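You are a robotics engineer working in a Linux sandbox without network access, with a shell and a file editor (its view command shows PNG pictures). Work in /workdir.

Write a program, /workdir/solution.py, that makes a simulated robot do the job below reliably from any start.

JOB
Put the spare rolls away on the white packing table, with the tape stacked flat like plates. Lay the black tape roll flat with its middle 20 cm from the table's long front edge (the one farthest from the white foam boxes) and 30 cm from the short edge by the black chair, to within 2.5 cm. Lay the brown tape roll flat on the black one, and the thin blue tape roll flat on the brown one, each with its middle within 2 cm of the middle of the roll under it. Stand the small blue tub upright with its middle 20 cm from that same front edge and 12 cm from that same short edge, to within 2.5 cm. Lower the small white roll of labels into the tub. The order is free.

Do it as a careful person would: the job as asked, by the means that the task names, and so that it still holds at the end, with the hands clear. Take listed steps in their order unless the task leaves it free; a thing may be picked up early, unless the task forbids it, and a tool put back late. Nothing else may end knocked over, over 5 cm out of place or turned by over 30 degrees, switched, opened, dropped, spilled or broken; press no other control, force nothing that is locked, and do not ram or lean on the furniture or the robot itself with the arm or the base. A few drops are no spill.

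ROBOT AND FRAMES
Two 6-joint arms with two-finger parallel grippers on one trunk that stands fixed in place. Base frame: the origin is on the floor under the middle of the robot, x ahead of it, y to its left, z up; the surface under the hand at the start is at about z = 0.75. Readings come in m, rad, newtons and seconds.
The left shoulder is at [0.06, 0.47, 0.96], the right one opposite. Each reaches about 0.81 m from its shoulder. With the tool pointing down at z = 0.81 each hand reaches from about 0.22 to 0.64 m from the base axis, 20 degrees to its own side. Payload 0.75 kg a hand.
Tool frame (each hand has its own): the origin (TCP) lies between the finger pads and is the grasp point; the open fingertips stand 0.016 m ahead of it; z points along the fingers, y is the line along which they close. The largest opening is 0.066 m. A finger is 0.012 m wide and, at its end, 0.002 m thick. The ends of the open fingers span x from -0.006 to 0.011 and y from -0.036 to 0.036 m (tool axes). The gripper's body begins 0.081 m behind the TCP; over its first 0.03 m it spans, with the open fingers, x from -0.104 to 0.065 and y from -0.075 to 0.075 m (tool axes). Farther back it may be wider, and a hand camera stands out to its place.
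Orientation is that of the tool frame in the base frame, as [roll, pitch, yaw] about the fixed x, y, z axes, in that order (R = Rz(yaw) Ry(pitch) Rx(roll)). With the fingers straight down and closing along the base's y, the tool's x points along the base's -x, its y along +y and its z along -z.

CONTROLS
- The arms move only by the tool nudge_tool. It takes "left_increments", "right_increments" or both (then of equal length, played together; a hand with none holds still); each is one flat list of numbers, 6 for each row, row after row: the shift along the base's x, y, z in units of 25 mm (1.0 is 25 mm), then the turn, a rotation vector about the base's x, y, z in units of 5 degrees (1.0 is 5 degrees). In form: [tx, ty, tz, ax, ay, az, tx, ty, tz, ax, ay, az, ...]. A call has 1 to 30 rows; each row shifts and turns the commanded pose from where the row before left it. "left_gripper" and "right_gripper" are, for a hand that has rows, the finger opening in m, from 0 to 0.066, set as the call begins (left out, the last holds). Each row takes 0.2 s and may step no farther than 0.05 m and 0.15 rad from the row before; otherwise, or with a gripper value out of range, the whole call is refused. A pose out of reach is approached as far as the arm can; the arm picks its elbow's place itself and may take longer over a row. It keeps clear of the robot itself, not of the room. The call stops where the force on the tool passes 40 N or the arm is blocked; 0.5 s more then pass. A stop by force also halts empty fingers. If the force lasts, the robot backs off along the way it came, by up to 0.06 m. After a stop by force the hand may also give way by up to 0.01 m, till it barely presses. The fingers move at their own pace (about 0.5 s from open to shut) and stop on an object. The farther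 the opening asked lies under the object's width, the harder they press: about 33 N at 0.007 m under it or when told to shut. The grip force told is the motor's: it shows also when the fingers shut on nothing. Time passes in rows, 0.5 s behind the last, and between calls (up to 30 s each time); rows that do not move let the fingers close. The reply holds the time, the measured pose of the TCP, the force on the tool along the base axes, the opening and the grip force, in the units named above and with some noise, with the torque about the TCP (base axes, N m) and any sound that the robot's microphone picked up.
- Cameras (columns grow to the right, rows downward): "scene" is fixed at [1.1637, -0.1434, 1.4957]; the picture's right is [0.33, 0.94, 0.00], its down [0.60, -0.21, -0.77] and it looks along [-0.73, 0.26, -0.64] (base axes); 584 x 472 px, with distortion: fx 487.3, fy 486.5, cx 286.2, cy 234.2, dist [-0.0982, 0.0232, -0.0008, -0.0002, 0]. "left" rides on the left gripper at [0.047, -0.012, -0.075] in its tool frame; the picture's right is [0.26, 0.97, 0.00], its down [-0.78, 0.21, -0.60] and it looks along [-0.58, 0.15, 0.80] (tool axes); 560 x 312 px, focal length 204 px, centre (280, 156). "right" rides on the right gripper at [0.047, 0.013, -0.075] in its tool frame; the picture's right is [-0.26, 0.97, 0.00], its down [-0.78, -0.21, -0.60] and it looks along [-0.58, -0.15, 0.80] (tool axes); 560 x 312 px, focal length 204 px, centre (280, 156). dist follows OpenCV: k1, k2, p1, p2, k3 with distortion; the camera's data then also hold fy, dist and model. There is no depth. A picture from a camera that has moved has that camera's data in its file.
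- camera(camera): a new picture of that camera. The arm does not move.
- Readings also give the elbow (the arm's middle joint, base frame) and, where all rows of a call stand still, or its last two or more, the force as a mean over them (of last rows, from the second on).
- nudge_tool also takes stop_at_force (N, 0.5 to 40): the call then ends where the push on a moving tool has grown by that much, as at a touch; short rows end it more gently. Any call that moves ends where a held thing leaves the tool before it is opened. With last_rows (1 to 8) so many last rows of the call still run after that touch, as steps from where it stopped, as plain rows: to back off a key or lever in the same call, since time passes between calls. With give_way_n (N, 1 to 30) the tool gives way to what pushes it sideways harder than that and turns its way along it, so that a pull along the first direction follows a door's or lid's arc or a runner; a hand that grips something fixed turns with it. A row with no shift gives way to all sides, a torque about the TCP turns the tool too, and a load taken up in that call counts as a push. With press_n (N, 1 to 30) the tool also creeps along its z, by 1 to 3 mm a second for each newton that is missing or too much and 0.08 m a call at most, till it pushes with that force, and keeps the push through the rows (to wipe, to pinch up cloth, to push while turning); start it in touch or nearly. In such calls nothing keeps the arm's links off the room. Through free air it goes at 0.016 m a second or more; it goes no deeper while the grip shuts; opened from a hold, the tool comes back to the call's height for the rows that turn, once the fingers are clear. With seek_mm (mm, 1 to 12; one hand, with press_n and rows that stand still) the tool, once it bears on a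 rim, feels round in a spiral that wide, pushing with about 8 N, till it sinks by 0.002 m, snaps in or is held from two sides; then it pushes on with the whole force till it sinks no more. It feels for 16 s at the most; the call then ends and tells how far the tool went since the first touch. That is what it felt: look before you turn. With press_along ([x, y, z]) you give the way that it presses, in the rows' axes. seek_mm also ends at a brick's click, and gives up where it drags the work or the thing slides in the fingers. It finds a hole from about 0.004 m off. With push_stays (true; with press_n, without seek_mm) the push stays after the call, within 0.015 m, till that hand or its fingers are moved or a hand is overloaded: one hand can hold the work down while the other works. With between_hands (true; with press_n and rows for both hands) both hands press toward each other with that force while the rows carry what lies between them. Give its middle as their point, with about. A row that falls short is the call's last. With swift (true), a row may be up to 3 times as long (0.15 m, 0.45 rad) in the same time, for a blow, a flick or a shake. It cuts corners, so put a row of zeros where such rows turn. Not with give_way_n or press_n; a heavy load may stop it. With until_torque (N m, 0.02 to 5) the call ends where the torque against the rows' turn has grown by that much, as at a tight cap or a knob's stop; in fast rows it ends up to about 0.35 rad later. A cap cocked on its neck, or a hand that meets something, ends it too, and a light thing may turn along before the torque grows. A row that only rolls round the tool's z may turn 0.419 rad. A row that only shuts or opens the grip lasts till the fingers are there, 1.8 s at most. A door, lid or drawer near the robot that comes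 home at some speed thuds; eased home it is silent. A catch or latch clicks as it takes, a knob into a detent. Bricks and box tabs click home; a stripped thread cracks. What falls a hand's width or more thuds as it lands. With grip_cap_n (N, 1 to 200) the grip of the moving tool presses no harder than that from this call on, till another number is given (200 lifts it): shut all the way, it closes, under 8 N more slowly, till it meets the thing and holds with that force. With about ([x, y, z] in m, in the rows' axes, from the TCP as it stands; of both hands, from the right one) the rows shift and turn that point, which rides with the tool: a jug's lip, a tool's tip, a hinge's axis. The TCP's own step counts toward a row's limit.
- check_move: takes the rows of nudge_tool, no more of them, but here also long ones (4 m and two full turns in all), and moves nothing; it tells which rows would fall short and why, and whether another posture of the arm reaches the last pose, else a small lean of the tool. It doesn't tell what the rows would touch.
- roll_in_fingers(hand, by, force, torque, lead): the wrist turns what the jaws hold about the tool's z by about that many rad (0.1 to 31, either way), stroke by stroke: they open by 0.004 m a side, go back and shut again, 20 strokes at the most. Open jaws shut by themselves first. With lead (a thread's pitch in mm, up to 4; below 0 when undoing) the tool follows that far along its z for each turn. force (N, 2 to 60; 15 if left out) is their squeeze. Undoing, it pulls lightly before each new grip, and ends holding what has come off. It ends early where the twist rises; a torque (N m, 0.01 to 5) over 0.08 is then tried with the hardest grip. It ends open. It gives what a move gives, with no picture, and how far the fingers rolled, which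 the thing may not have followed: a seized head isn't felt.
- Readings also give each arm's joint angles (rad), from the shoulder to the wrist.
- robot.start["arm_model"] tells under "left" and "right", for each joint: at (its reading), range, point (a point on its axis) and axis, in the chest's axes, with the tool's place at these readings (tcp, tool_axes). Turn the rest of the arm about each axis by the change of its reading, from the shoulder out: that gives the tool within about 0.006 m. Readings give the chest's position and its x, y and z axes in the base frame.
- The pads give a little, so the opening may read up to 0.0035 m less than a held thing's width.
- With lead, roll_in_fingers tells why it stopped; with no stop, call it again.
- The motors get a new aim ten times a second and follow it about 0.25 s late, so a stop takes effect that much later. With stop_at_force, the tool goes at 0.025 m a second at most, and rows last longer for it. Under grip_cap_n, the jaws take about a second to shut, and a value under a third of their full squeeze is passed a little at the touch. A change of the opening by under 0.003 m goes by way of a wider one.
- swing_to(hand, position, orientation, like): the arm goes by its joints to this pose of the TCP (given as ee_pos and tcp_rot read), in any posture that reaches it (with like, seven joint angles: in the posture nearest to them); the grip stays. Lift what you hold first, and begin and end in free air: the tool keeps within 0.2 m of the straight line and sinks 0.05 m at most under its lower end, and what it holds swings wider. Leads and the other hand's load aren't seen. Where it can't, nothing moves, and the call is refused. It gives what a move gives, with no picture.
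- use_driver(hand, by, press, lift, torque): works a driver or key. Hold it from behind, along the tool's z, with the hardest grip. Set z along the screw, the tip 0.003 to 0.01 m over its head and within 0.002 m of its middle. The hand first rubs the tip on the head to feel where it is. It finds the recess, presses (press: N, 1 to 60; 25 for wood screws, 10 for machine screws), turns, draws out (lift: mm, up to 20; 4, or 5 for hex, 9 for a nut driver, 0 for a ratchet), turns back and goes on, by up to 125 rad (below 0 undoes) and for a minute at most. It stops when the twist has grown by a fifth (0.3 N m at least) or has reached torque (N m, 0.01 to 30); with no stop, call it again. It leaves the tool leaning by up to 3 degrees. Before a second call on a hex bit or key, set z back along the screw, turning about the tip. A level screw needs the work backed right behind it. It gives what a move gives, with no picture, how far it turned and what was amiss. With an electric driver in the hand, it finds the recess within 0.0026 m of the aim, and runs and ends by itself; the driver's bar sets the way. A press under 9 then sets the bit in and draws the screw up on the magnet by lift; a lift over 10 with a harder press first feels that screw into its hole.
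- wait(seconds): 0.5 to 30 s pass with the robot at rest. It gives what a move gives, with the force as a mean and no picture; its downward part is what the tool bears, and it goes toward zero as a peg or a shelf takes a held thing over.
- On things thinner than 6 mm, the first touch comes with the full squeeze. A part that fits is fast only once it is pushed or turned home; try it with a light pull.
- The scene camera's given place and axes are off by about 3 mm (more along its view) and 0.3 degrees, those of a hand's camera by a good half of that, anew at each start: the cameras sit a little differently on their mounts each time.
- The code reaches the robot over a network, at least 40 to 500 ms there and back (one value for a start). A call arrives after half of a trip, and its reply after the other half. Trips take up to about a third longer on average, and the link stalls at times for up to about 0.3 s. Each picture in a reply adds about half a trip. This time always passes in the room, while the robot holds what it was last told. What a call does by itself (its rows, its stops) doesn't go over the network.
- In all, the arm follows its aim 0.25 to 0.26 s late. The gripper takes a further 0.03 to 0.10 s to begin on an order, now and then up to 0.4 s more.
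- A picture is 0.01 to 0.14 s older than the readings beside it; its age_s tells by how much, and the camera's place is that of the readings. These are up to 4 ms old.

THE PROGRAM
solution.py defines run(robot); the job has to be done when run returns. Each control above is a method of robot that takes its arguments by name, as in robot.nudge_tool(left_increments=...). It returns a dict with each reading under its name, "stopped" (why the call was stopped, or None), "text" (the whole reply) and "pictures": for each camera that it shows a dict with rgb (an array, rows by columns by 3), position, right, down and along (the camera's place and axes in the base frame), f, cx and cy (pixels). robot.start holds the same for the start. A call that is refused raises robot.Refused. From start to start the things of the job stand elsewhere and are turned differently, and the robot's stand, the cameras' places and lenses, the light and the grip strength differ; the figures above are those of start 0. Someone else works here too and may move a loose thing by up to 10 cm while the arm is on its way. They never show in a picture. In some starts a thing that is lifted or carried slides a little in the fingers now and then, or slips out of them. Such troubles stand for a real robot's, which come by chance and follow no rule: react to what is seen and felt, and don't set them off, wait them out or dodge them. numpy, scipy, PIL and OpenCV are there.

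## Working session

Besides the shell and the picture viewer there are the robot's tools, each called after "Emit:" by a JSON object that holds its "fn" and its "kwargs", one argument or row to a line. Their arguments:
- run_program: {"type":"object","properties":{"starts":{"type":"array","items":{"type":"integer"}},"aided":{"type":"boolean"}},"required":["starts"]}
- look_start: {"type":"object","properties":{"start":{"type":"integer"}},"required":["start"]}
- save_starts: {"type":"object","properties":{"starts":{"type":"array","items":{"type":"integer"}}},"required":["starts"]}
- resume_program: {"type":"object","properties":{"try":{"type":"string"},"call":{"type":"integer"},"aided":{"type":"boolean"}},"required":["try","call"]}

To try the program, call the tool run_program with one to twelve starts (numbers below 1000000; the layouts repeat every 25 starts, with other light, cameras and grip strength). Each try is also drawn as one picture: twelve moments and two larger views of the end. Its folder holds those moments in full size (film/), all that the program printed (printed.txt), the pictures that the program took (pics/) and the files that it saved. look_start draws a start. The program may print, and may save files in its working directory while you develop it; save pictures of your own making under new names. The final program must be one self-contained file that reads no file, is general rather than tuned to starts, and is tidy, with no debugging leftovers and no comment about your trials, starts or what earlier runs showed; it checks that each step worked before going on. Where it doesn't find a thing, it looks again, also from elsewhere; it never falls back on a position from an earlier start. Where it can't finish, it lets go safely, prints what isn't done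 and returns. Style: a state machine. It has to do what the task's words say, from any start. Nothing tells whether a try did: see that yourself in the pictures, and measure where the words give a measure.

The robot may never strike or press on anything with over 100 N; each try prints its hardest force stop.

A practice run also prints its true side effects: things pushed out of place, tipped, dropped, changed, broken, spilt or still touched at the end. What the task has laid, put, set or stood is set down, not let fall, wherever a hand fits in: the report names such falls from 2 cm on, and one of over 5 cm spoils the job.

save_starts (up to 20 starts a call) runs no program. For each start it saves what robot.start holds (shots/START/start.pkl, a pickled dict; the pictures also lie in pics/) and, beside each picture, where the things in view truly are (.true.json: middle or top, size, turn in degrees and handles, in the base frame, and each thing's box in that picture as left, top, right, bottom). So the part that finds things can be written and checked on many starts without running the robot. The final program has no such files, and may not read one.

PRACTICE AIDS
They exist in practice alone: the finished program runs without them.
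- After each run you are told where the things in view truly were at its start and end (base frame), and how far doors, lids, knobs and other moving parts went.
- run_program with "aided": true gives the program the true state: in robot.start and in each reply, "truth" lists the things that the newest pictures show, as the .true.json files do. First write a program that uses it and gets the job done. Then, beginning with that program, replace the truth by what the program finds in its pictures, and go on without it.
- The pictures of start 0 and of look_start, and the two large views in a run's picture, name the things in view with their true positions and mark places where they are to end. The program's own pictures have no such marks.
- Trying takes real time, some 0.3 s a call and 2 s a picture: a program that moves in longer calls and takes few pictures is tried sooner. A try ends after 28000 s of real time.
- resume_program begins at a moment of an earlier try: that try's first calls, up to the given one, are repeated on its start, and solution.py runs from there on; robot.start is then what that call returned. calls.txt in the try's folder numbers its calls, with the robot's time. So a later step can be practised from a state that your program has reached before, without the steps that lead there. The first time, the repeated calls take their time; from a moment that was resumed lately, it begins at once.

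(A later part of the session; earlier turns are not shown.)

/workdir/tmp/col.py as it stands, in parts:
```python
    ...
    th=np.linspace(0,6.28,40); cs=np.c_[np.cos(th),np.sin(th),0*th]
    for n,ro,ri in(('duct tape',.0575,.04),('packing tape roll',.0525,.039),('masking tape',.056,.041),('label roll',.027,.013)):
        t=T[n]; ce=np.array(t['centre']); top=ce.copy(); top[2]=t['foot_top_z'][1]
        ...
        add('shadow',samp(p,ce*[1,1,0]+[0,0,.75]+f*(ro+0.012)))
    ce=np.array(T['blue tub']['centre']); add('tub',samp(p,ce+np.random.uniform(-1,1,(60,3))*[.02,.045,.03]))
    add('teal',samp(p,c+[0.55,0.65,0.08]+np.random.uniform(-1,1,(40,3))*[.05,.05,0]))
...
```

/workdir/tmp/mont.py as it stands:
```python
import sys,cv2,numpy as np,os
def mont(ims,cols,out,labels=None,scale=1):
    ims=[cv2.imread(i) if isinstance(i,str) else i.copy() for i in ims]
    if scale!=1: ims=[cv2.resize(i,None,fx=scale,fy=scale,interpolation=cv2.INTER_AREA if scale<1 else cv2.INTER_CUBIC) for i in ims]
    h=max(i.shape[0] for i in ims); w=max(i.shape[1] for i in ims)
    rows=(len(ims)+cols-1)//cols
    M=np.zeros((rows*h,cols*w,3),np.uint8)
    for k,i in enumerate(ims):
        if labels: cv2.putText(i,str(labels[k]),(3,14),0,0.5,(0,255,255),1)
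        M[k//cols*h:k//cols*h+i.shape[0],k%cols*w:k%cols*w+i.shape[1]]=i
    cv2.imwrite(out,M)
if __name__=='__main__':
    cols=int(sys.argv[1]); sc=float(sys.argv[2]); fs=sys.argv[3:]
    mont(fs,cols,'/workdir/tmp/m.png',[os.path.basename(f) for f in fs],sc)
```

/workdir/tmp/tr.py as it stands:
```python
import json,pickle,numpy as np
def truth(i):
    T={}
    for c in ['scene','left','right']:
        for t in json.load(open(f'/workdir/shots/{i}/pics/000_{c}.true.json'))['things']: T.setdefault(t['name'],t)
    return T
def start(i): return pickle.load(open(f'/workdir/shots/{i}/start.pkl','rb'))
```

View /workdir/tmp/m.png

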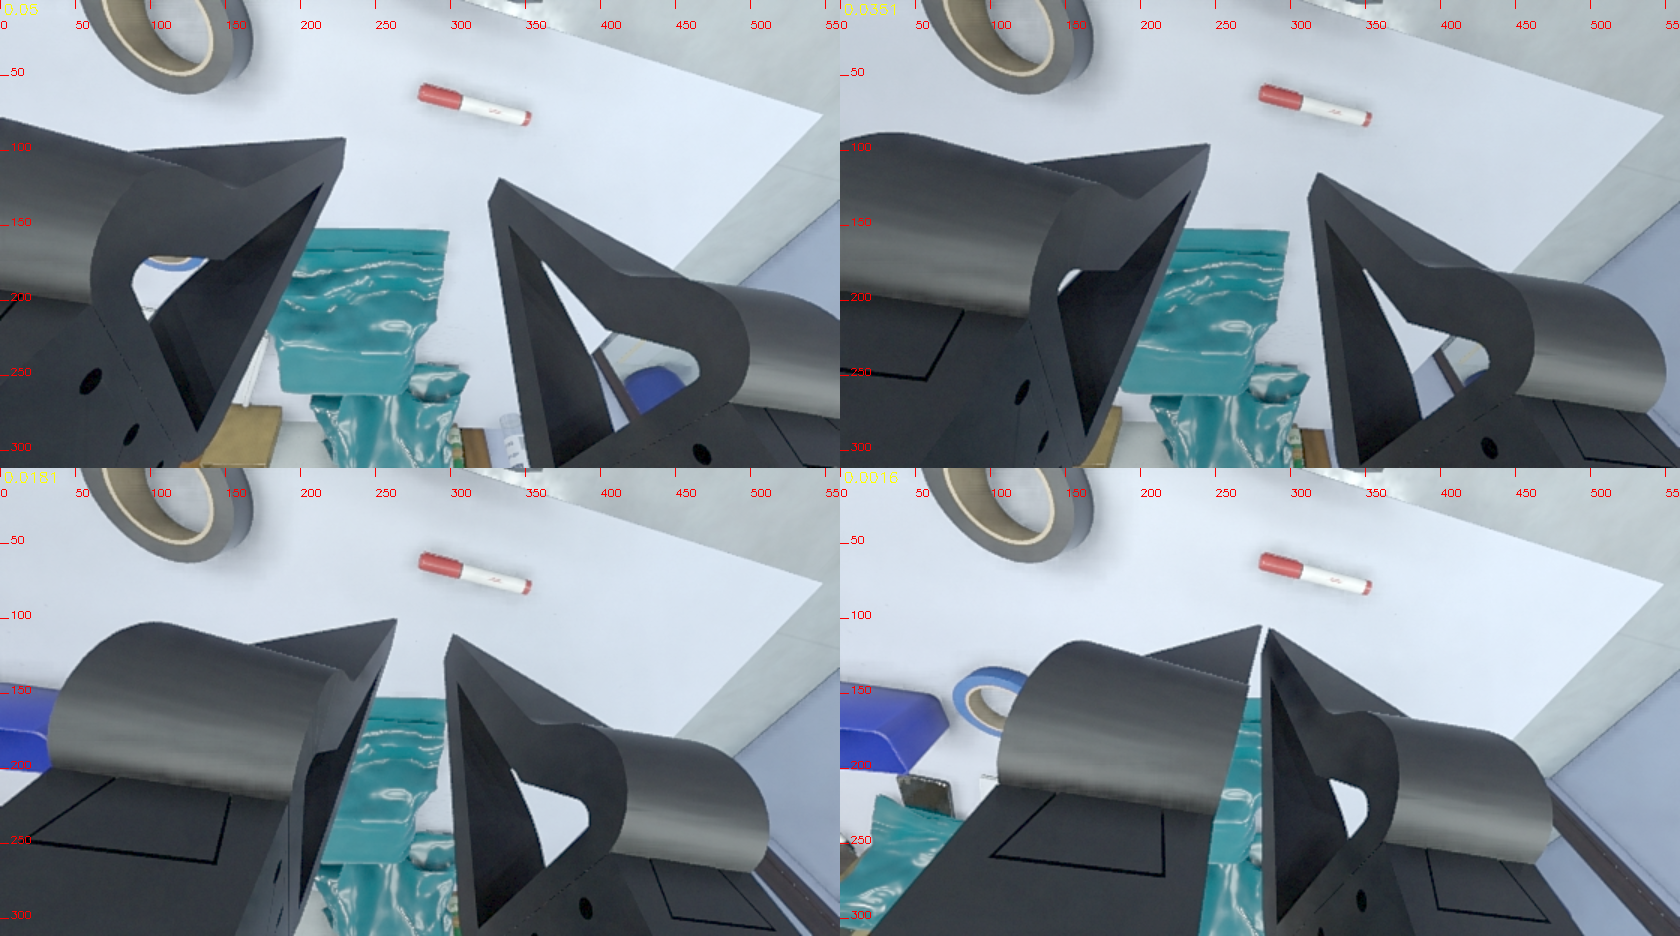

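```bash
cd /workdir; python3 - <<'E'
import numpy as np
np.set_printoptions(suppress=True,precision=4)
o=np.array([0.0476,-0.013,-0.0755]); r=np.array([.257,.967,0]); a=np.array([-.576,.153,.803]); d=np.cross(a,r)
def ray(u,v): return r*(u-280)/204.2+d*(v-156)/204.2+a
def on(u,v,y): k=ray(u,v); return o+k*(y-o[1])/k[1]
print('right finger inner face, gap .05')
for n,(u,v) in dict(tip1=(333,119),tip2=(325,135),far=(350,312),neck=(415,182),k1=(465,188),k2=(492,205),k3=(500,235),k4=(488,268),base=(410,312),h1=(340,151),h2=(368,312)).items(): print(n,on(u,v,0.025))
print('left finger inner face gap .05')
for n,(u,v) in dict(tip1=(230,92),tip2=(228,112),far=(135,299),neck=(160,126),k1=(115,112),k3=(62,175),k4=(62,203),base=(122,305)).items(): print(n,on(u,v,-0.025))
def tri(obs,sg):
    A=[];b=[]
    for g,(u,v) in obs.items():
        k=ray(u,v); k/=np.linalg.norm(k); P=np.eye(3)-np.outer(k,k); A.append(P); b.append(P@(o-[0,sg*g/2,0]))
    return np.linalg.lstsq(np.vstack(A),np.hstack(b),rcond=None)[0]
print('tipL',tri({.05:(230,92),.0351:(246,96),.0181:(264,100),.0016:(281,105)},-1))
print('tipR',tri({.05:(333,119),.0351:(319,115),.0181:(302,111),.0016:(286,107)},1))
print('k4 outer R',tri({.0351:(538,275),.0181:(502,269),.0016:(464,263)},1))
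print('k4 outer L',tri({.0181:(33,198),.0016:(105,210)},-1))
print('k4 inner R',tri({.05:(488,268),.0351:(452,263),.0181:(409,256),.0016:(365,250)},1))
for g,(u,v) in {.05:(85,101),.0351:(125,108),.0181:(165,117),.0016:(200,125)}.items():
    print([on(u,v,-g/2-t)+[0,g/2,0] for t in (0.015,0.02,0.025)])
for g,(u,v) in {.05:(448,185),.0351:(432,178),.0181:(406,172),.0016:(378,165)}.items():
    print([on(u,v,g/2+t)-[0,g/2,0] for t in (0.015,0.02,0.025)])
E
python3 - <<'E'
import sys; sys.path.insert(0,'/workdir/tmp')
from mont import mont
import cv2
a=cv2.imread('/workdir/shots/0/pics/000_scene.png')[50:160,50:170]
b=cv2.imread('/workdir/shots/27/pics/000_scene.png')[60:215,30:195]
c=cv2.imread('/workdir/shots/28/pics/000_scene.png')[50:205,150:330]
d=cv2.imread('/workdir/shots/10/pics/000_scene.png')[20:130,215:315]
ims=[cv2.resize((255*(i/255.)**0.5).astype('uint8'),(400,400),interpolation=cv2.INTER_CUBIC) for i in (a,b,c,d)]
mont(ims,4,'/workdir/tmp/m.png')
E
```

```text
right finger inner face, gap .05
tip1 [0.0094 0.025  0.0189]
tip2 [-0.0008  0.025   0.0197]
far [-0.0164  0.025  -0.0549]
neck [ 0.0242  0.025  -0.0417]
k1 [ 0.031   0.025  -0.0501]
k2 [ 0.032   0.025  -0.0547]
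k3 [ 0.0297  0.025  -0.0584]
k4 [ 0.0251  0.025  -0.061 ]
base [ 0.0063  0.025  -0.0612]
h1 [ 0.0053  0.025  -0.0036]
h2 [-0.0077  0.025  -0.0573]
left finger inner face gap .05
tip1 [ 0.0156 -0.025   0.0045]
tip2 [ 0.0063 -0.025   0.0057]
far [ 0.0074 -0.025  -0.0636]
neck [ 0.0311 -0.025  -0.0515]
k1 [ 0.0366 -0.025  -0.0589]
k3 [ 0.0347 -0.025  -0.0651]
k4 [ 0.0328 -0.025  -0.0659]
base [ 0.0114 -0.025  -0.0656]
tipL [ 0.0107 -0.0019  0.0171]
tipR [ 0.0105 -0.0011  0.0163]
k4 outer R [ 0.0207  0.0267 -0.058 ]
k4 outer L [ 0.0209 -0.0288 -0.0582]
k4 inner R [ 0.0207  0.0073 -0.0582]
[array([ 0.0276, -0.015 , -0.044 ]), array([ 0.0239, -0.02  , -0.0382]), array([ 0.0202, -0.025 , -0.0323])]
[array([ 0.0293, -0.015 , -0.0462]), array([ 0.0246, -0.02  , -0.0387]), array([ 0.02  , -0.025 , -0.0312])]
[array([ 0.0329, -0.015 , -0.052 ]), array([ 0.0263, -0.02  , -0.0414]), array([ 0.0196, -0.025 , -0.0307])]
[array([ 0.0415, -0.015 , -0.0658]), array([ 0.0307, -0.02  , -0.0484]), array([ 0.0198, -0.025 , -0.031 ])]
[array([ 0.0219,  0.015 , -0.0366]), array([ 0.0194,  0.02  , -0.0329]), array([ 0.017 ,  0.025 , -0.0292])]
[array([ 0.0238,  0.015 , -0.0379]), array([ 0.0211,  0.02  , -0.0338]), array([ 0.0185,  0.025 , -0.0296])]
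[array([ 0.0245,  0.015 , -0.0389]), array([ 0.0213,  0.02  , -0.034 ]), array([ 0.0182,  0.025 , -0.029 ])]
[array([ 0.0252,  0.015 , -0.0398]), array([ 0.0213,  0.02  , -0.0336]), array([ 0.0174,  0.025 , -0.0274])]
```

View /workdir/tmp/m.png

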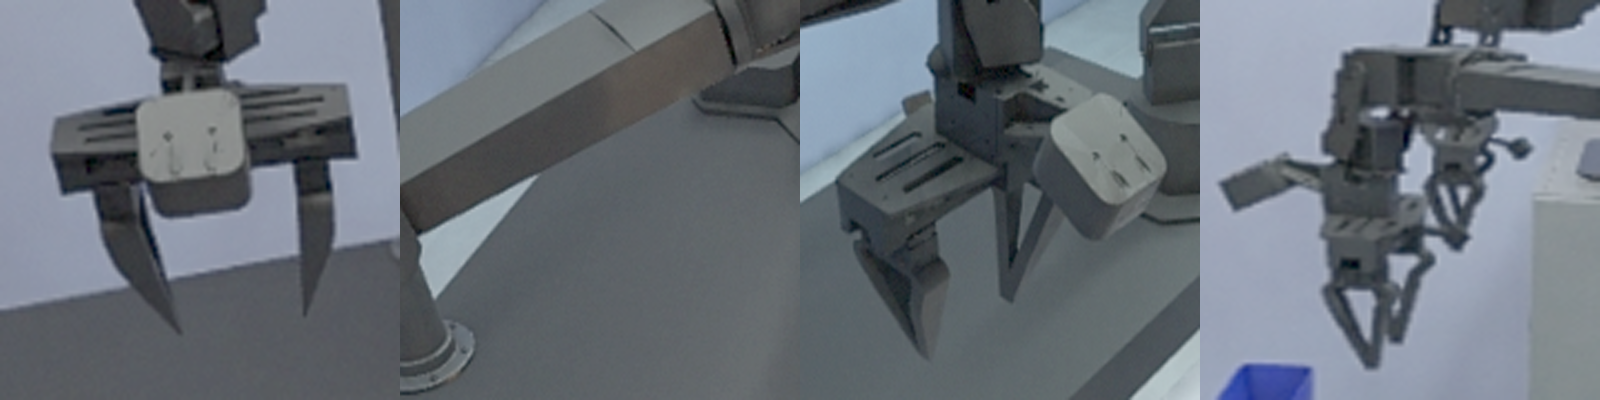

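```bash
cd /workdir
cat > tmp/rect.py <<'E'
import sys; sys.path.insert(0,'/workdir/tmp')
from tr import *
from mont import mont
import cv2
def proj(p,P):
    R=np.array([p['right'],p['down'],p['along']]); X=(np.atleast_2d(P)-p['position'])@R.T
    x,y=X[:,0]/X[:,2],X[:,1]/X[:,2]; k1,k2,p1,p2,k3=p.get('dist',[0]*5); r2=np.minimum(x*x+y*y,1.2); g=1+k1*r2+k2*r2**2+k3*r2**3
    return np.c_[p['f']*(x*g+2*p1*x*y+p2*(r2+2*x*x))+p['cx'],p.get('fy',p['f'])*(y*g+p1*(r2+2*y*y)+2*p2*x*y)+p['cy']]
if __name__=='__main__':
  ims=[];lab=[]
  for i in map(int,sys.argv[1:]):
    p=start(i)['pictures']['scene']; c=np.array(truth(i)['front packing table strip']['top'])+[-0.135,-0.607,0]
    X,Y=np.mgrid[-0.12:0.6:0.0028,-0.15:1.35:0.0028]
    u=proj(p,np.c_[X.ravel(),Y.ravel(),0*X.ravel()]+c).astype('float32').reshape(*X.shape,2)
    im=cv2.remap(np.ascontiguousarray(p['rgb'][:,:,::-1]),u[...,0],u[...,1],cv2.INTER_CUBIC)
    a=int(round(.12/.0028)); b=int(round(.15/.0028))
    im[a,b::12]=(0,0,255); im[a::12,b]=(0,0,255)
    ims.append(im); lab.append(f"{i} {c[0]:.2f} {p['position'].round(1)}")
  mont(ims,3,'tmp/m.png',lab)
E
python3 tmp/rect.py 0 3 4 8 9 10 13 15 19 23 27 29 14 5 32
```

```text
(no output)
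```

View /workdir/tmp/m.png

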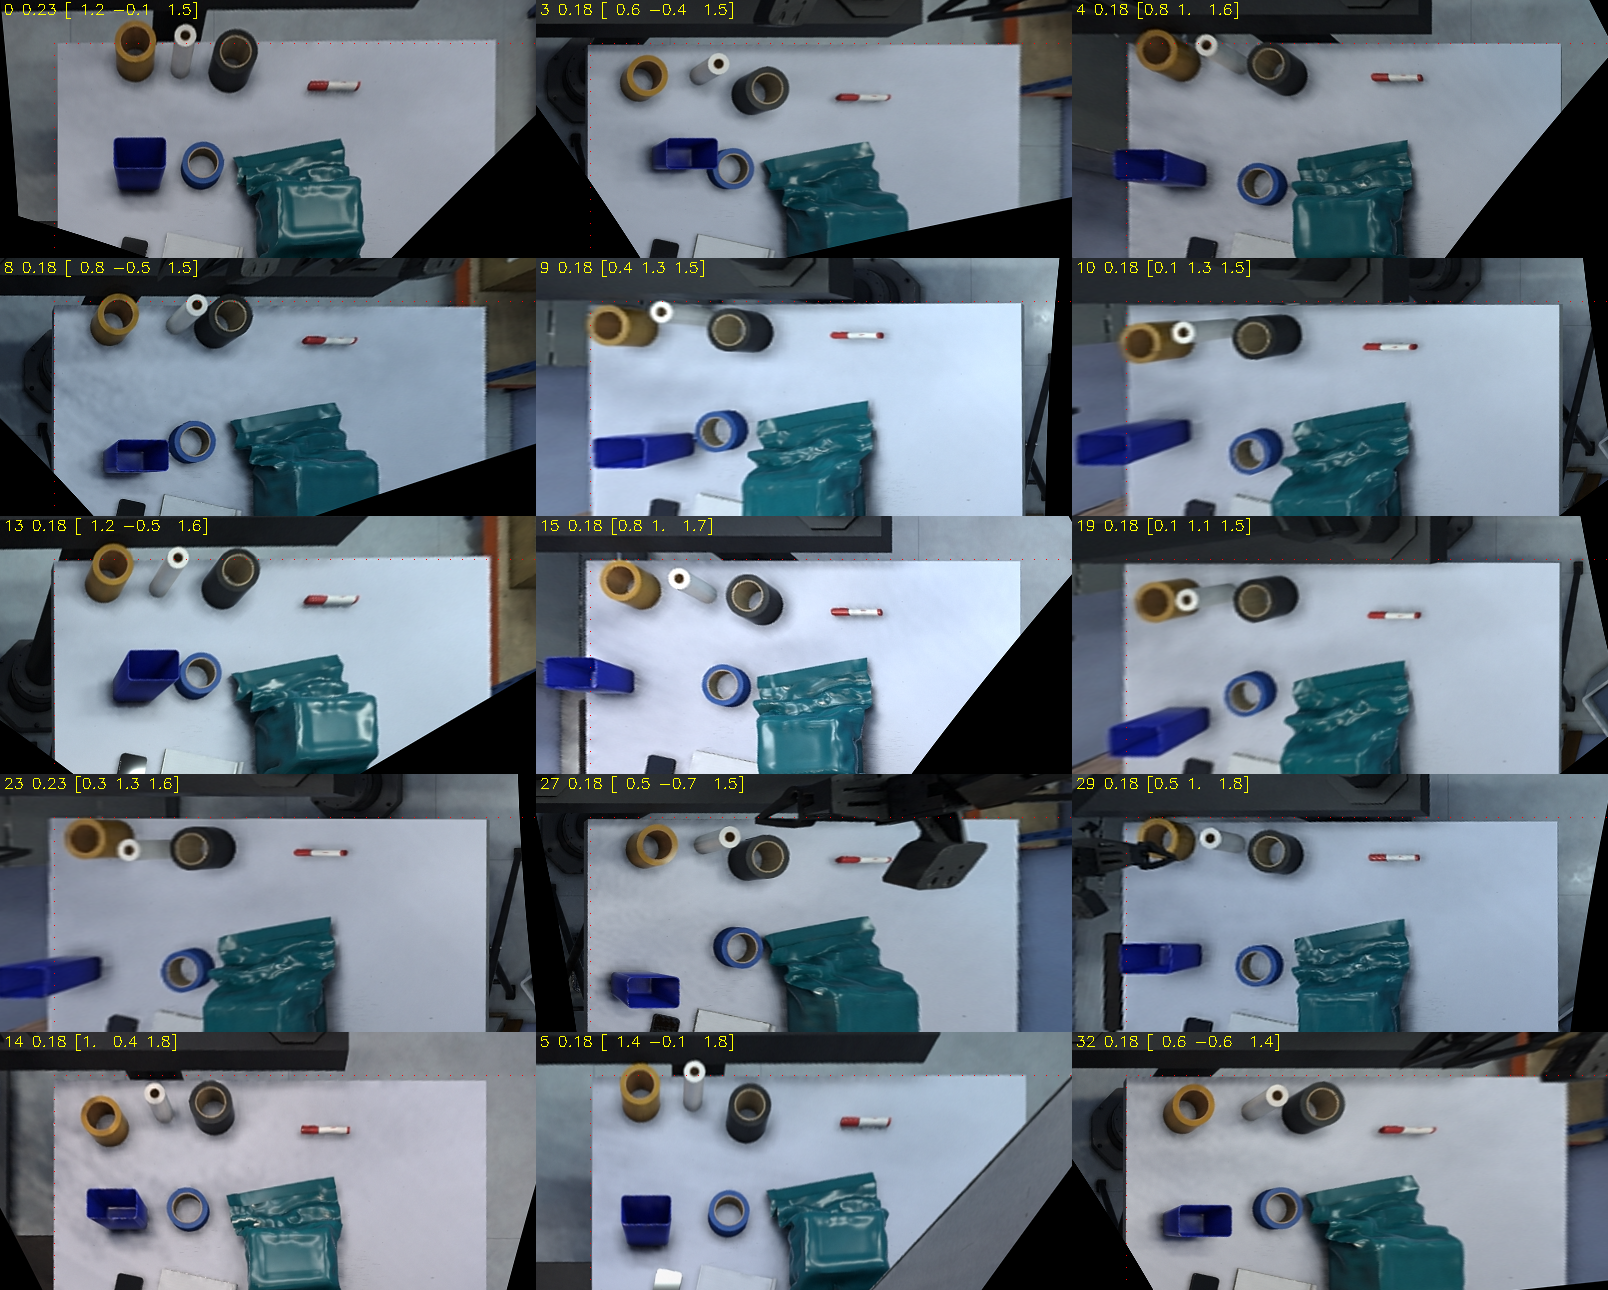

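```bash
cd /workdir; mkdir -p src; cat > src/a_vision.py <<'E'
"""Stack three rolls of tape and put a roll of labels into a tub on the packing table.

The scene camera finds the table's edges and the five things. The hand cameras
correct every grasp and every set-down. A state machine picks the next step from
what it sees, so a thing that was moved or that slipped is found and taken again.
"""
from dataclasses import dataclass, field, replace

import cv2
import numpy as np
from scipy.ndimage import gaussian_filter1d, map_coordinates
from scipy.spatial.transform import Rotation

UP = np.array([0.0, 0.0, 1.0])
TABLE_Z = 0.75
SEARCH_AREA = ((0.15, 0.82), (-0.5, 0.62))
PLATFORM = np.array([[-0.18, -0.61, 0.79], [0.18, 0.61, 0.84]])


# ---------------------------------------------------------------- geometry

def turn(vector):
    """Rotation matrix of a rotation vector."""
    return Rotation.from_rotvec(vector).as_matrix()


def turn_vector(matrix):
    return Rotation.from_matrix(matrix).as_rotvec()


def yaw_matrix(angle):
    c, s = np.cos(angle), np.sin(angle)
    return np.array([[c, -s, 0.0], [s, c, 0.0], [0.0, 0.0, 1.0]])


def turn_onto(a, b):
    """Shortest rotation that takes the unit vector a to the unit vector b."""
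    axis = np.cross(a, b)
    sine = np.linalg.norm(axis)
    return turn(axis / max(sine, 1e-9) * np.arctan2(sine, a @ b))


def unit(v):
    return v / np.maximum(np.linalg.norm(v, axis=-1, keepdims=True), 1e-9)


def ramp(x, zero, one):
    return np.clip((x - zero) / (one - zero), 0.0, 1.0)


def grid(*ranges):
    return np.stack(np.meshgrid(*ranges, indexing="ij"), -1).reshape(-1, len(ranges))


def flat_shifts(reach, step):
    steps = np.arange(-round(reach / step), round(reach / step) + 1) * step
    return grid(steps, steps, [0.0])


# ---------------------------------------------------------------- the things

@dataclass(frozen=True)
class Shape:
    """An upright solid whose section is a rounded rectangle (a circle for the rolls)."""
    name: str
    colour: str
    height: float
    radius: float               # of the corners, at the top
    bore: float = 0.0           # inner radius of a roll
    core: float = 0.0           # outer radius of a roll's cardboard core
    straight: tuple = (0.0, 0.0)  # half lengths of the straight sides
    taper: float = 0.0          # how much narrower the foot is, on each side

    @property
    def is_round(self):
        return self.straight == (0.0, 0.0)

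    @property
    def extent(self):
        return float(np.hypot(*self.straight) + self.radius)

    def loop(self):
        """Points round the top's outer edge (at z = 0) and their outward normals."""
        if self.is_round:
            angle = np.linspace(0, 2 * np.pi, 56, endpoint=False)
            normal = np.c_[np.cos(angle), np.sin(angle), 0 * angle]
            return normal * self.radius, normal
        a, b = self.straight
        corners = np.array([[a, b, 0], [-a, b, 0], [-a, -b, 0], [a, -b, 0]])
        points, normals = [], []
        for k in range(4):
            for angle in (k + np.linspace(0, 1, 5)) * np.pi / 2:
                normal = np.array([np.cos(angle), np.sin(angle), 0.0])
                points.append(corners[k])
                normals.append(normal)
            side = corners[(k + 1) % 4] - corners[k]
            for part in np.linspace(0, 1, int(np.linalg.norm(side) / 0.007) + 1)[1:-1]:
                points.append(corners[k] + part * side)
                normals.append(normal)
        return np.array(points) + self.radius * np.array(normals), np.array(normals)


BLACK = Shape("black tape roll", "black", 0.048, 0.0575, bore=0.038, core=0.0415)
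BROWN = Shape("brown tape roll", "brown", 0.048, 0.053, bore=0.038, core=0.038)
BLUE = Shape("blue tape roll", "blue", 0.025, 0.056, bore=0.038, core=0.0415)
LABELS = Shape("roll of labels", "paper", 0.074, 0.027, bore=0.011, core=0.013)
TUB = Shape("blue tub", "navy", 0.088, 0.012, straight=(0.053, 0.027), taper=0.007)
SHAPES = (BLACK, BROWN, BLUE, TUB, LABELS)


@dataclass
class Thing:
    """A shape at a pose; quality tells how much of its outline a picture confirmed."""
    shape: Shape
    centre: np.ndarray
    axes: np.ndarray = field(default_factory=lambda: np.eye(3))
    quality: float = 0.0

    @property
    def lean(self):
        return float(np.arccos(np.clip(self.axes[2, 2], -1, 1)))

    def moved(self, rotation, about, shift=0.0):
        return replace(self, centre=about + rotation @ (self.centre - about) + shift,
                       axes=rotation @ self.axes)

    def hull(self):
        points, normal = self.shape.loop()
        half = UP * self.shape.height / 2
        local = np.vstack([points + half, points - self.shape.taper * normal - half])
        return self.centre + local @ self.axes.T

    def edges(self, eye):
        """The edges seen from eye, as (colour, points, tangents, way into that colour)."""
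        shape, axes = self.shape, self.axes
        if shape.is_round and (eye - self.centre) @ axes[:, 2] < 0:
            axes = axes * [1, -1, -1]
        eye = (eye - self.centre) @ axes
        points, normal = shape.loop()
        half = UP * shape.height / 2
        top, foot = points + half, points - shape.taper * normal - half
        along = np.cross(UP, normal)
        facing = np.sum((normal * shape.height - UP * shape.taper) * (eye - top), 1)
        side = facing > 0
        at_top, at_foot = side != (eye[2] > half[2]), side != (eye[2] < -half[2])
        parts = [(top[at_top], along[at_top]), (foot[at_foot], along[at_foot])]
        for i in np.flatnonzero(side != np.roll(side, -1)):
            j = (i + 1) % len(side)
            w = facing[i] / (facing[i] - facing[j])
            a, b = top[i] + w * (top[j] - top[i]), foot[i] + w * (foot[j] - foot[i])
            steps = np.linspace(0.15, 0.85, int(shape.height / 0.008))[:, None]
            parts.append((a + steps * (b - a), np.tile(unit(b - a), (len(steps), 1))))
        outline, outline_along = (np.vstack(p) for p in zip(*parts))
        if shape is LABELS:
            found = [("paper", top, along, -normal),
                     ("brown", normal * shape.core + half, along, -normal)]
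        else:
            found = [(shape.colour, outline, outline_along, -outline)]
        if shape.is_round and shape is not LABELS:
            upper, lower = normal * shape.bore + half, normal * shape.bore - half
            through = lower + (eye - lower) * shape.height / (eye[2] + half[2])
            far = np.hypot(*through.T[:2]) < shape.bore - 0.004
            through = upper + (upper - eye) * shape.height / max(eye[2] - half[2], 1e-3)
            near = np.hypot(*through.T[:2]) < shape.bore
            found.append(("brown", lower[far], along[far], normal[far]))
            if shape is BROWN:
                found.append(("dim", upper[~near], along[~near], -normal[~near]))
                found.append(("brown", upper[near], along[near], normal[near]))
            else:
                found.append(("brown", normal * shape.core + half, along, -normal))
        result = []
        for colour, p, tangent, hint in found:
            across = unit(np.cross(tangent, eye - p))
            across *= np.sign(np.sum(across * hint, 1))[:, None]
            result.append((colour, self.centre + p @ axes.T, tangent @ axes.T, across @ axes.T))
        return result


def standing(shape, xy, foot=TABLE_Z, yaw=0.0):
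    return Thing(shape, np.array([xy[0], xy[1], foot + shape.height / 2]), yaw_matrix(yaw))


# ---------------------------------------------------------------- pictures

COLOURS = ("black", "brown", "blue", "navy", "paper", "dim")


class Picture:
    """A camera picture, white-balanced on the table, with a soft mask for each colour."""

    def __init__(self, shot):
        self.eye = np.array(shot["position"], float)
        self.axes = Rotation.from_matrix([shot["right"], shot["down"], shot["along"]]).as_matrix()
        self.focal = np.array([shot["f"], shot.get("fy", shot["f"])])
        self.middle = np.array([shot["cx"], shot["cy"]]) - 0.5
        self.distortion = np.array(shot.get("dist", np.zeros(5)), float)
        rgb = cv2.GaussianBlur(np.asarray(shot["rgb"], np.float32), (0, 0), 0.6)
        self.size = np.array(rgb.shape[1::-1])
        self.hidden = np.zeros(rgb.shape[:2], np.uint8)
        self.tone = rgb / self.table_white(rgb)
        r, g, b = np.moveaxis(self.tone, 2, 0)
        light = (r + g + b) / 3
        warmth = (r - b) / (r + b + 0.1)
        hue = (g - r) / (np.maximum(b - r, 0) + 0.02)
        bluish = ramp(-warmth, 0.05, 0.14)
        masks = {
            "black": ramp(light, 0.6, 0.42) * ramp(abs(warmth), 0.17, 0.1),
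            "brown": ramp(warmth, 0.07, 0.15),
            "blue": bluish * ramp(hue, 0.12, 0.22) * ramp(hue, 0.75, 0.55),
            "navy": bluish * ramp(hue, 0.24, 0.14),
            "paper": ramp(light + 4 * warmth, 1.02, 1.2) * ramp(light, 0.55, 0.7),
            "dim": ramp(light, 0.48, 0.3),
        }
        self.masks = np.stack([masks[name] for name in COLOURS])
        self.bare = (light > 0.45) & (abs(warmth) < 0.08)

    def table_white(self, rgb):
        spots = grid(np.arange(0.22, 0.8, 0.005), np.arange(-0.3, 0.75, 0.005), [TABLE_Z])
        pixels = self.project(spots)
        u, v = np.unique(np.round(pixels[self.shows(pixels)]).astype(int), axis=0).T
        seen = rgb[v, u] if len(u) > 200 else rgb.reshape(-1, 3)
        light = seen.min(1)
        return np.maximum(np.median(seen[light >= 0.8 * np.percentile(light, 95)], 0), 1.0)

    def project(self, points):
        x, y, depth = np.moveaxis((points - self.eye) @ self.axes.T, -1, 0)
        depth = np.maximum(depth, 2e-3)
        x, y = x / depth, y / depth
        k1, k2, p1, p2, k3 = self.distortion
        r2 = np.minimum(x * x + y * y, 1.2)
        gain = 1 + r2 * (k1 + r2 * (k2 + r2 * k3))
        bent = np.stack([x * gain + 2 * p1 * x * y + p2 * (r2 + 2 * x * x),
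                         y * gain + 2 * p2 * x * y + p1 * (r2 + 2 * y * y)], -1)
        return bent * self.focal + self.middle

    def cell(self, pixels):
        u, v = np.moveaxis(np.clip(np.round(pixels), 0, self.size - 1).astype(int), -1, 0)
        return v, u

    def shows(self, pixels, hidden=None):
        inside = np.all((pixels > 2) & (pixels < self.size - 3), -1)
        return inside & ((self.hidden if hidden is None else hidden)[self.cell(pixels)] == 0)

    def cover(self, mask, points, margin=2):
        """Paint the convex body spanned by points into mask."""
        outline = cv2.convexHull(np.clip(self.project(points), -4000, 4000).astype(np.int32))
        cv2.fillConvexPoly(mask, outline, 1)
        cv2.polylines(mask, [outline], True, 1, 2 * margin + 1)

    def pixel_size(self, point):
        return float(np.linalg.norm(point - self.eye) / self.focal[0])

    def hidden_from(self, thing, others):
        """Mask of what the robot and the other things hide of this thing."""
        mask = self.hidden.copy()
        for other in others:
            apart = other.centre - thing.centre
            if np.hypot(*apart[:2]) < 0.04:
                in_front = other.shape is LABELS or (apart[2] > 0 and thing.shape is not LABELS)
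            else:
                in_front = apart[:2] @ (self.eye - (other.centre + thing.centre) / 2)[:2] > 0
            if in_front and other.shape is not thing.shape:
                self.cover(mask, other.hull(), 1)
        return mask


# ---------------------------------------------------------------- fitting things to pictures

def edge_table(picture, thing):
    """All edge samples of a thing in flat arrays: colour index, point, tangent, inward way."""
    edges = thing.edges(picture.eye)
    colour = np.concatenate([np.full(len(p), COLOURS.index(c)) for c, p, _, _ in edges])
    return (colour, *(np.vstack([edge[k] for edge in edges]) for k in (1, 2, 3)))


def blend(match, seen, colour):
    """One figure for how well the edges match: every colour that is in view must show."""
    shares = []
    for c in np.unique(colour):
        of_colour = colour == c
        shown = np.sum(seen[..., of_colour], -1)
        shares.append((np.sum((match * seen)[..., of_colour], -1) + 0.6) / (shown + 3))
    return np.prod(shares, 0) ** (1 / len(shares))


def scan(picture, thing, shifts, hidden):
    """The best of the given shifts of a thing, by the colours on both sides of its edges."""
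    colour, points, _, inward = (column[::2] for column in edge_table(picture, thing))
    offset = inward * max(0.004, 1.5 * picture.pixel_size(thing.centre))
    points = points + shifts[:, None]
    inner, outer = picture.project(points + offset), picture.project(points - offset)
    seen = picture.shows(inner, hidden) & picture.shows(outer, hidden)
    match = picture.masks[(colour, *picture.cell(inner))]
    match = match * (1 - 0.8 * picture.masks[(colour, *picture.cell(outer))])
    score = blend(match, seen, colour)
    best = np.argmax(score)
    return replace(thing, centre=thing.centre + shifts[best], quality=float(score[best]))


def measure_edges(picture, thing, hidden, reach):
    """Look across each edge for the colour step: points, normals, offsets (px), strengths."""
    colour, points, tangent, inward = edge_table(picture, thing)
    pixels = picture.project(points)
    normal = unit(picture.project(points + 1e-4 * tangent) - pixels)[:, ::-1] * [1, -1]
    normal *= np.sign(np.sum(normal * (picture.project(points + 1e-4 * inward) - pixels), 1))[:, None]
    pad = 4 if picture.pixel_size(thing.centre) < 0.0015 else 3
    steps = np.arange(-int(2 * reach) - pad, int(2 * reach) + pad + 1) / 2
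    line = pixels[:, None] + steps[:, None] * normal[:, None]
    where = [line[..., 1], line[..., 0]]
    tone = np.stack([map_coordinates(picture.tone[..., k], where, order=1, mode="nearest")
                     for k in range(3)], -1)
    slope = np.linalg.norm(np.gradient(tone, axis=1), axis=2)
    slope = gaussian_filter1d(slope, 0.8, axis=1)
    share = picture.masks[(colour[:, None], *picture.cell(line))]
    match = np.clip(share[:, 2 * pad:] - share[:, :-2 * pad], 0, 1)
    match *= picture.shows(line[:, pad:-pad], hidden)
    before, here, after = (slope[:, pad + k:len(steps) - pad + k] for k in (-1, 0, 1))
    match *= (here >= before) & (here >= after)
    best = np.argmax(match * np.sqrt(here) * np.exp(-0.7 * (steps[pad:-pad] / reach) ** 2), 1)
    pick = np.arange(len(best)), best
    bend = np.minimum(before[pick] - 2 * here[pick] + after[pick], -1e-6)
    offset = steps[pad:-pad][best] + np.clip(0.25 * (before[pick] - after[pick]) / bend, -0.3, 0.3)
    return colour, points, normal, offset, ramp(match[pick], 0.1, 0.5), picture.shows(pixels, hidden)


def refine(picture, thing, hidden, spread, prior=None):
    """Fit a pose to the edges. spread: how far each of the six pose values may be from prior."""
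    prior = prior or thing
    spread = np.maximum(spread, 1e-6)
    fine = max(1.0, 0.0012 / picture.pixel_size(thing.centre))
    for reach in np.array([5, 4, 3, 2.5, 2, 2, 1.5]) * fine:
        colour, points, normal, offset, strength, seen = measure_edges(picture, thing, hidden, max(reach, 2))
        pixels = picture.project(points)
        ways = [np.broadcast_to(a, points.shape) for a in np.eye(3)]
        ways += [np.cross(a, points - thing.centre) for a in np.eye(3)]
        slopes = np.stack([np.sum((picture.project(points + 1e-5 * w) - pixels) * normal, 1)
                           for w in ways], 1) / 1e-5
        strayed = np.r_[thing.centre - prior.centre, turn_vector(thing.axes @ prior.axes.T)]
        step = np.zeros(6)
        for _ in range(4):
            weight = strength * seen / (1 + ((offset - slopes @ step) / (0.35 * reach)) ** 2) / 4
            normal_matrix = (slopes.T * weight) @ slopes + np.diag(spread ** -2)
            step = np.linalg.solve(normal_matrix, (slopes.T * weight) @ offset - strayed / spread ** 2)
        thing = thing.moved(turn(step[3:]), thing.centre, step[:3])
    match = strength * ramp(abs(offset - slopes @ step), 1.0 + 0.8 * fine, 0.8 + 0.4 * fine)
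    return replace(thing, quality=float(blend(match, seen, colour)))
E
cat > tmp/vt.py <<'E'
import sys; sys.path.insert(0,'/workdir/tmp'); sys.path.insert(0,'/workdir/src')
from tr import *
from mont import mont
import cv2, numpy as np
np.set_printoptions(suppress=True,linewidth=200,precision=1)
def draw(S,pic,things,hidden=None,scale=1):
    im=np.clip(pic.tone[:,:,::-1]*190,0,255).astype(np.uint8)
    if hidden is not None: im[hidden>0]=im[hidden>0]//2+np.array([0,0,60],np.uint8)
    im=cv2.resize(im,None,fx=scale,fy=scale,interpolation=cv2.INTER_CUBIC)
    for t in things:
        if t is None: continue
        for c,p,_,_ in t.edges(pic.eye):
            for u in pic.project(p): cv2.circle(im,tuple(int(v) for v in np.clip((u+.5)*scale,-99,9999)),1,(0,255,0) if c==t.shape.colour else (0,0,255),-1)
    return im
def names(S): return {'duct tape':S.BLACK,'packing tape roll':S.BROWN,'masking tape':S.BLUE,'blue tub':S.TUB,'label roll':S.LABELS}
def true_things(S,T):
    N=names(S); T=T.values() if isinstance(T,dict) else T
    return {N[t['name']]:S.Thing(N[t['name']],np.array(t['centre'],float),S.yaw_matrix(np.radians(t['yaw'])) if t['name']=='blue tub' else np.eye(3)) for t in T if t['name'] in N}
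E
cat > tmp/t1.py <<'E'
from vt import *
import a_vision as S, time
for i in range(33):
    pic=S.Picture(start(i)['pictures']['scene']); TT=true_things(S,truth(i)); out=[]; t0=time.time()
    for sh in S.SHAPES:
        t=TT[sh]; hid=pic.hidden_from(t,TT.values())
        a=S.scan(pic,t,S.flat_shifts(0.04,0.005),hid); b=S.refine(pic,a,hid,[.05,.05,0,0,0,0.2 if sh is S.TUB else 0])
        out.append(f"{a.quality:.2f} {b.quality:.2f} {(b.centre-t.centre)[0]*1000:5.1f} {(b.centre-t.centre)[1]*1000:5.1f}")
    print(f'{i:2}',' | '.join(out),round(time.time()-t0,1))
E
cd tmp && python3 t1.py
```

```text
 0 0.79 0.93  -6.6  12.5 | 0.84 0.86  -5.3  10.7 | 0.73 0.64  -4.1  11.5 | 0.86 0.77  -1.7  10.0 | 0.91 0.96  -6.2  11.4 0.1
 1 0.76 0.79   0.2  -1.4 | 0.65 0.62   0.9  -0.3 | 0.52 0.62  -0.2  -1.6 | 0.81 0.75   0.2  -1.3 | 0.86 0.95   0.1  -1.0 0.1
 2 0.76 0.88  -5.9  -0.8 | 0.81 0.95  -6.0  -1.1 | 0.44 0.51  -5.0  -1.4 | 0.81 0.64  -3.7  -2.2 | 0.91 0.96  -6.1  -0.8 0.1
 3 0.81 0.89   0.4  -7.9 | 0.91 0.90   0.7  -7.3 | 0.70 0.60  -0.0  -8.5 | 0.78 0.67   1.4  -7.7 | 0.89 0.96   0.7  -7.6 0.1
 4 0.73 0.85  -5.6   7.8 | 0.82 0.85  -5.3   9.1 | 0.64 0.65  -6.0   7.9 | 0.82 0.76  -6.3   5.8 | 0.90 0.96  -5.3   8.6 0.1
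 5 0.84 0.93  -1.0   5.6 | 0.79 0.89   0.4   6.0 | 0.68 0.59  -1.0   5.5 | 0.86 0.72   1.5   4.6 | 0.89 0.96  -0.4   5.6 0.1
 6 0.81 0.88   1.9 -10.1 | 0.86 0.91   2.8  -8.8 | 0.69 0.63   1.0  -8.3 | 0.88 0.88   1.9  -8.1 | 0.89 0.96   2.1  -9.5 0.1
 7 0.80 0.90   2.7  -2.8 | 0.91 0.87   2.1  -6.2 | 0.64 0.70   2.9  -4.7 | 0.84 0.79   2.9  -9.8 | 0.91 0.96   2.1  -3.9 0.1
 8 0.68 0.71   8.3  -1.8 | 0.85 0.87   7.5  -0.4 | 0.64 0.58   7.0  -1.6 | 0.83 0.82   6.4  -0.1 | 0.85 0.96   7.9  -1.0 0.1
 9 0.87 0.93   1.4  -0.4 | 0.89 0.92   2.5   0.7 | 0.53 0.67   0.4   1.7 | 0.92 0.85   0.1   9.6 | 0.82 0.96   2.6   0.8 0.1
10 0.89 0.95   2.3   5.9 | 0.90 0.92   2.1   8.5 | 0.58 0.70   1.7   4.1 | 0.86 0.87   1.9   2.1 | 0.76 0.89   2.7   8.1 0.1
11 0.72 0.86   1.7   2.3 | 0.85 0.90   1.7   1.3 | 0.54 0.48   2.5   1.8 | 0.82 0.76   3.1   0.9 | 0.78 0.96   1.6   2.2 0.1
12 0.83 0.92 -13.3   0.9 | 0.91 0.93 -11.2   0.1 | 0.68 0.58 -11.8   1.6 | 0.86 0.71  -9.1   0.9 | 0.89 0.93 -12.5   0.3 0.1
13 0.83 0.92  -3.3   0.7 | 0.79 0.81   0.4  -0.3 | 0.60 0.60  -2.9   2.0 | 0.85 0.76   0.2   1.4 | 0.91 0.94  -1.8  -0.5 0.1
14 0.80 0.87   9.6   0.5 | 0.88 0.95   9.4   1.3 | 0.59 0.61   8.7   0.2 | 0.80 0.79   9.0   0.6 | 0.92 0.96   9.4   1.0 0.1
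15 0.78 0.88  -1.3  -6.5 | 0.77 0.84  -1.7  -7.3 | 0.62 0.71  -1.1  -6.9 | 0.81 0.69  -1.9 -11.1 | 0.89 0.96  -1.3  -6.8 0.1
16 0.77 0.86   6.3   4.0 | 0.71 0.65   6.8   3.7 | 0.57 0.62   6.8   3.4 | 0.70 0.74   6.7   2.3 | 0.85 0.96   5.6   3.7 0.1
17 0.79 0.89  -9.8 -17.5 | 0.83 0.87 -11.0 -23.6 | 0.61 0.73  -7.1 -16.3 | 0.78 0.60  -6.0 -23.3 | 0.91 0.96 -10.7 -20.8 0.1
18 0.80 0.86   5.2  -6.2 | 0.82 0.85   4.3  -5.8 | 0.45 0.52   4.8  -7.3 | 0.77 0.67   3.4  -6.0 | 0.79 0.94   4.6  -5.6 0.1
19 0.83 0.93   1.6   0.3 | 0.91 0.88   1.1  -0.5 | 0.55 0.72   2.2  -1.5 | 0.93 0.87   2.9  -5.3 | 0.81 0.96   0.9   0.7 0.1
20 0.83 0.88   0.1  -0.9 | 0.91 0.91   1.3   0.3 | 0.67 0.58  -0.9   0.4 | 0.82 0.83   0.6   0.7 | 0.90 0.96   0.8  -0.5 0.1
21 0.75 0.88  -0.5   2.6 | 0.85 0.86   1.8  -0.3 | 0.61 0.47   1.3   2.6 | 0.79 0.75   2.6   1.3 | 0.91 0.96   0.1   0.8 0.2
22 0.75 0.86   1.3   2.2 | 0.77 0.81  -0.5   1.9 | 0.59 0.59   1.5   0.4 | 0.85 0.82  -0.2   1.0 | 0.84 0.96   0.5   2.3 0.2
23 0.79 0.94  -3.5  -5.5 | 0.90 0.94  -4.1  -8.0 | 0.64 0.74  -0.9  -8.8 | 0.81 0.67  -0.5 -16.3 | 0.86 0.96  -3.9  -6.7 0.2
24 0.78 0.88  -2.1  -9.8 | 0.82 0.86  -2.5  -9.2 | 0.62 0.55  -2.0  -9.6 | 0.82 0.75  -1.4  -9.8 | 0.92 0.96  -2.5  -9.1 0.2
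25 0.73 0.88   5.5   2.9 | 0.79 0.89   5.7   3.2 | 0.61 0.67   4.6   1.6 | 0.84 0.87   5.1   1.7 | 0.92 0.96   5.7   3.5 0.1
26 0.75 0.86   4.4   6.7 | 0.84 0.95   3.6   9.3 | 0.50 0.60   1.7   5.5 | 0.71 0.51   1.7   6.9 | 0.85 0.96   3.6   7.8 0.1
27 0.84 0.90   1.0  -8.8 | 0.92 0.95   1.3  -7.4 | 0.69 0.59   1.0  -8.7 | 0.86 0.78   0.9  -8.6 | 0.91 0.96   1.3  -7.8 0.1
28 0.85 0.94   3.3  -2.9 | 0.92 0.95   2.2  -1.8 | 0.72 0.65   2.5  -3.3 | 0.86 0.83   2.8  -3.1 | 0.90 0.96   2.8  -2.1 0.2
29 0.81 0.84   6.4  -3.4 | 0.69 0.70   7.7  -4.5 | 0.52 0.68   6.9  -3.4 | 0.92 0.95   7.4  -8.6 | 0.90 0.96   6.6  -3.7 0.1
30 0.82 0.89  -2.5  -2.6 | 0.83 0.86  -2.3  -3.1 | 0.57 0.67  -2.2  -2.5 | 0.84 0.79  -1.3  -2.7 | 0.89 0.96  -2.7  -2.6 0.2
31 0.78 0.81   1.4   7.5 | 0.85 0.93   1.4   9.4 | 0.54 0.63  -0.2   7.3 | 0.89 0.81  -0.2   5.8 | 0.84 0.96   1.5   8.5 0.2
32 0.80 0.92   1.8   6.6 | 0.91 0.93   1.3   2.3 | 0.76 0.66   4.8   4.7 | 0.83 0.77   4.7   0.9 | 0.92 0.96   1.5   5.1 0.2
```

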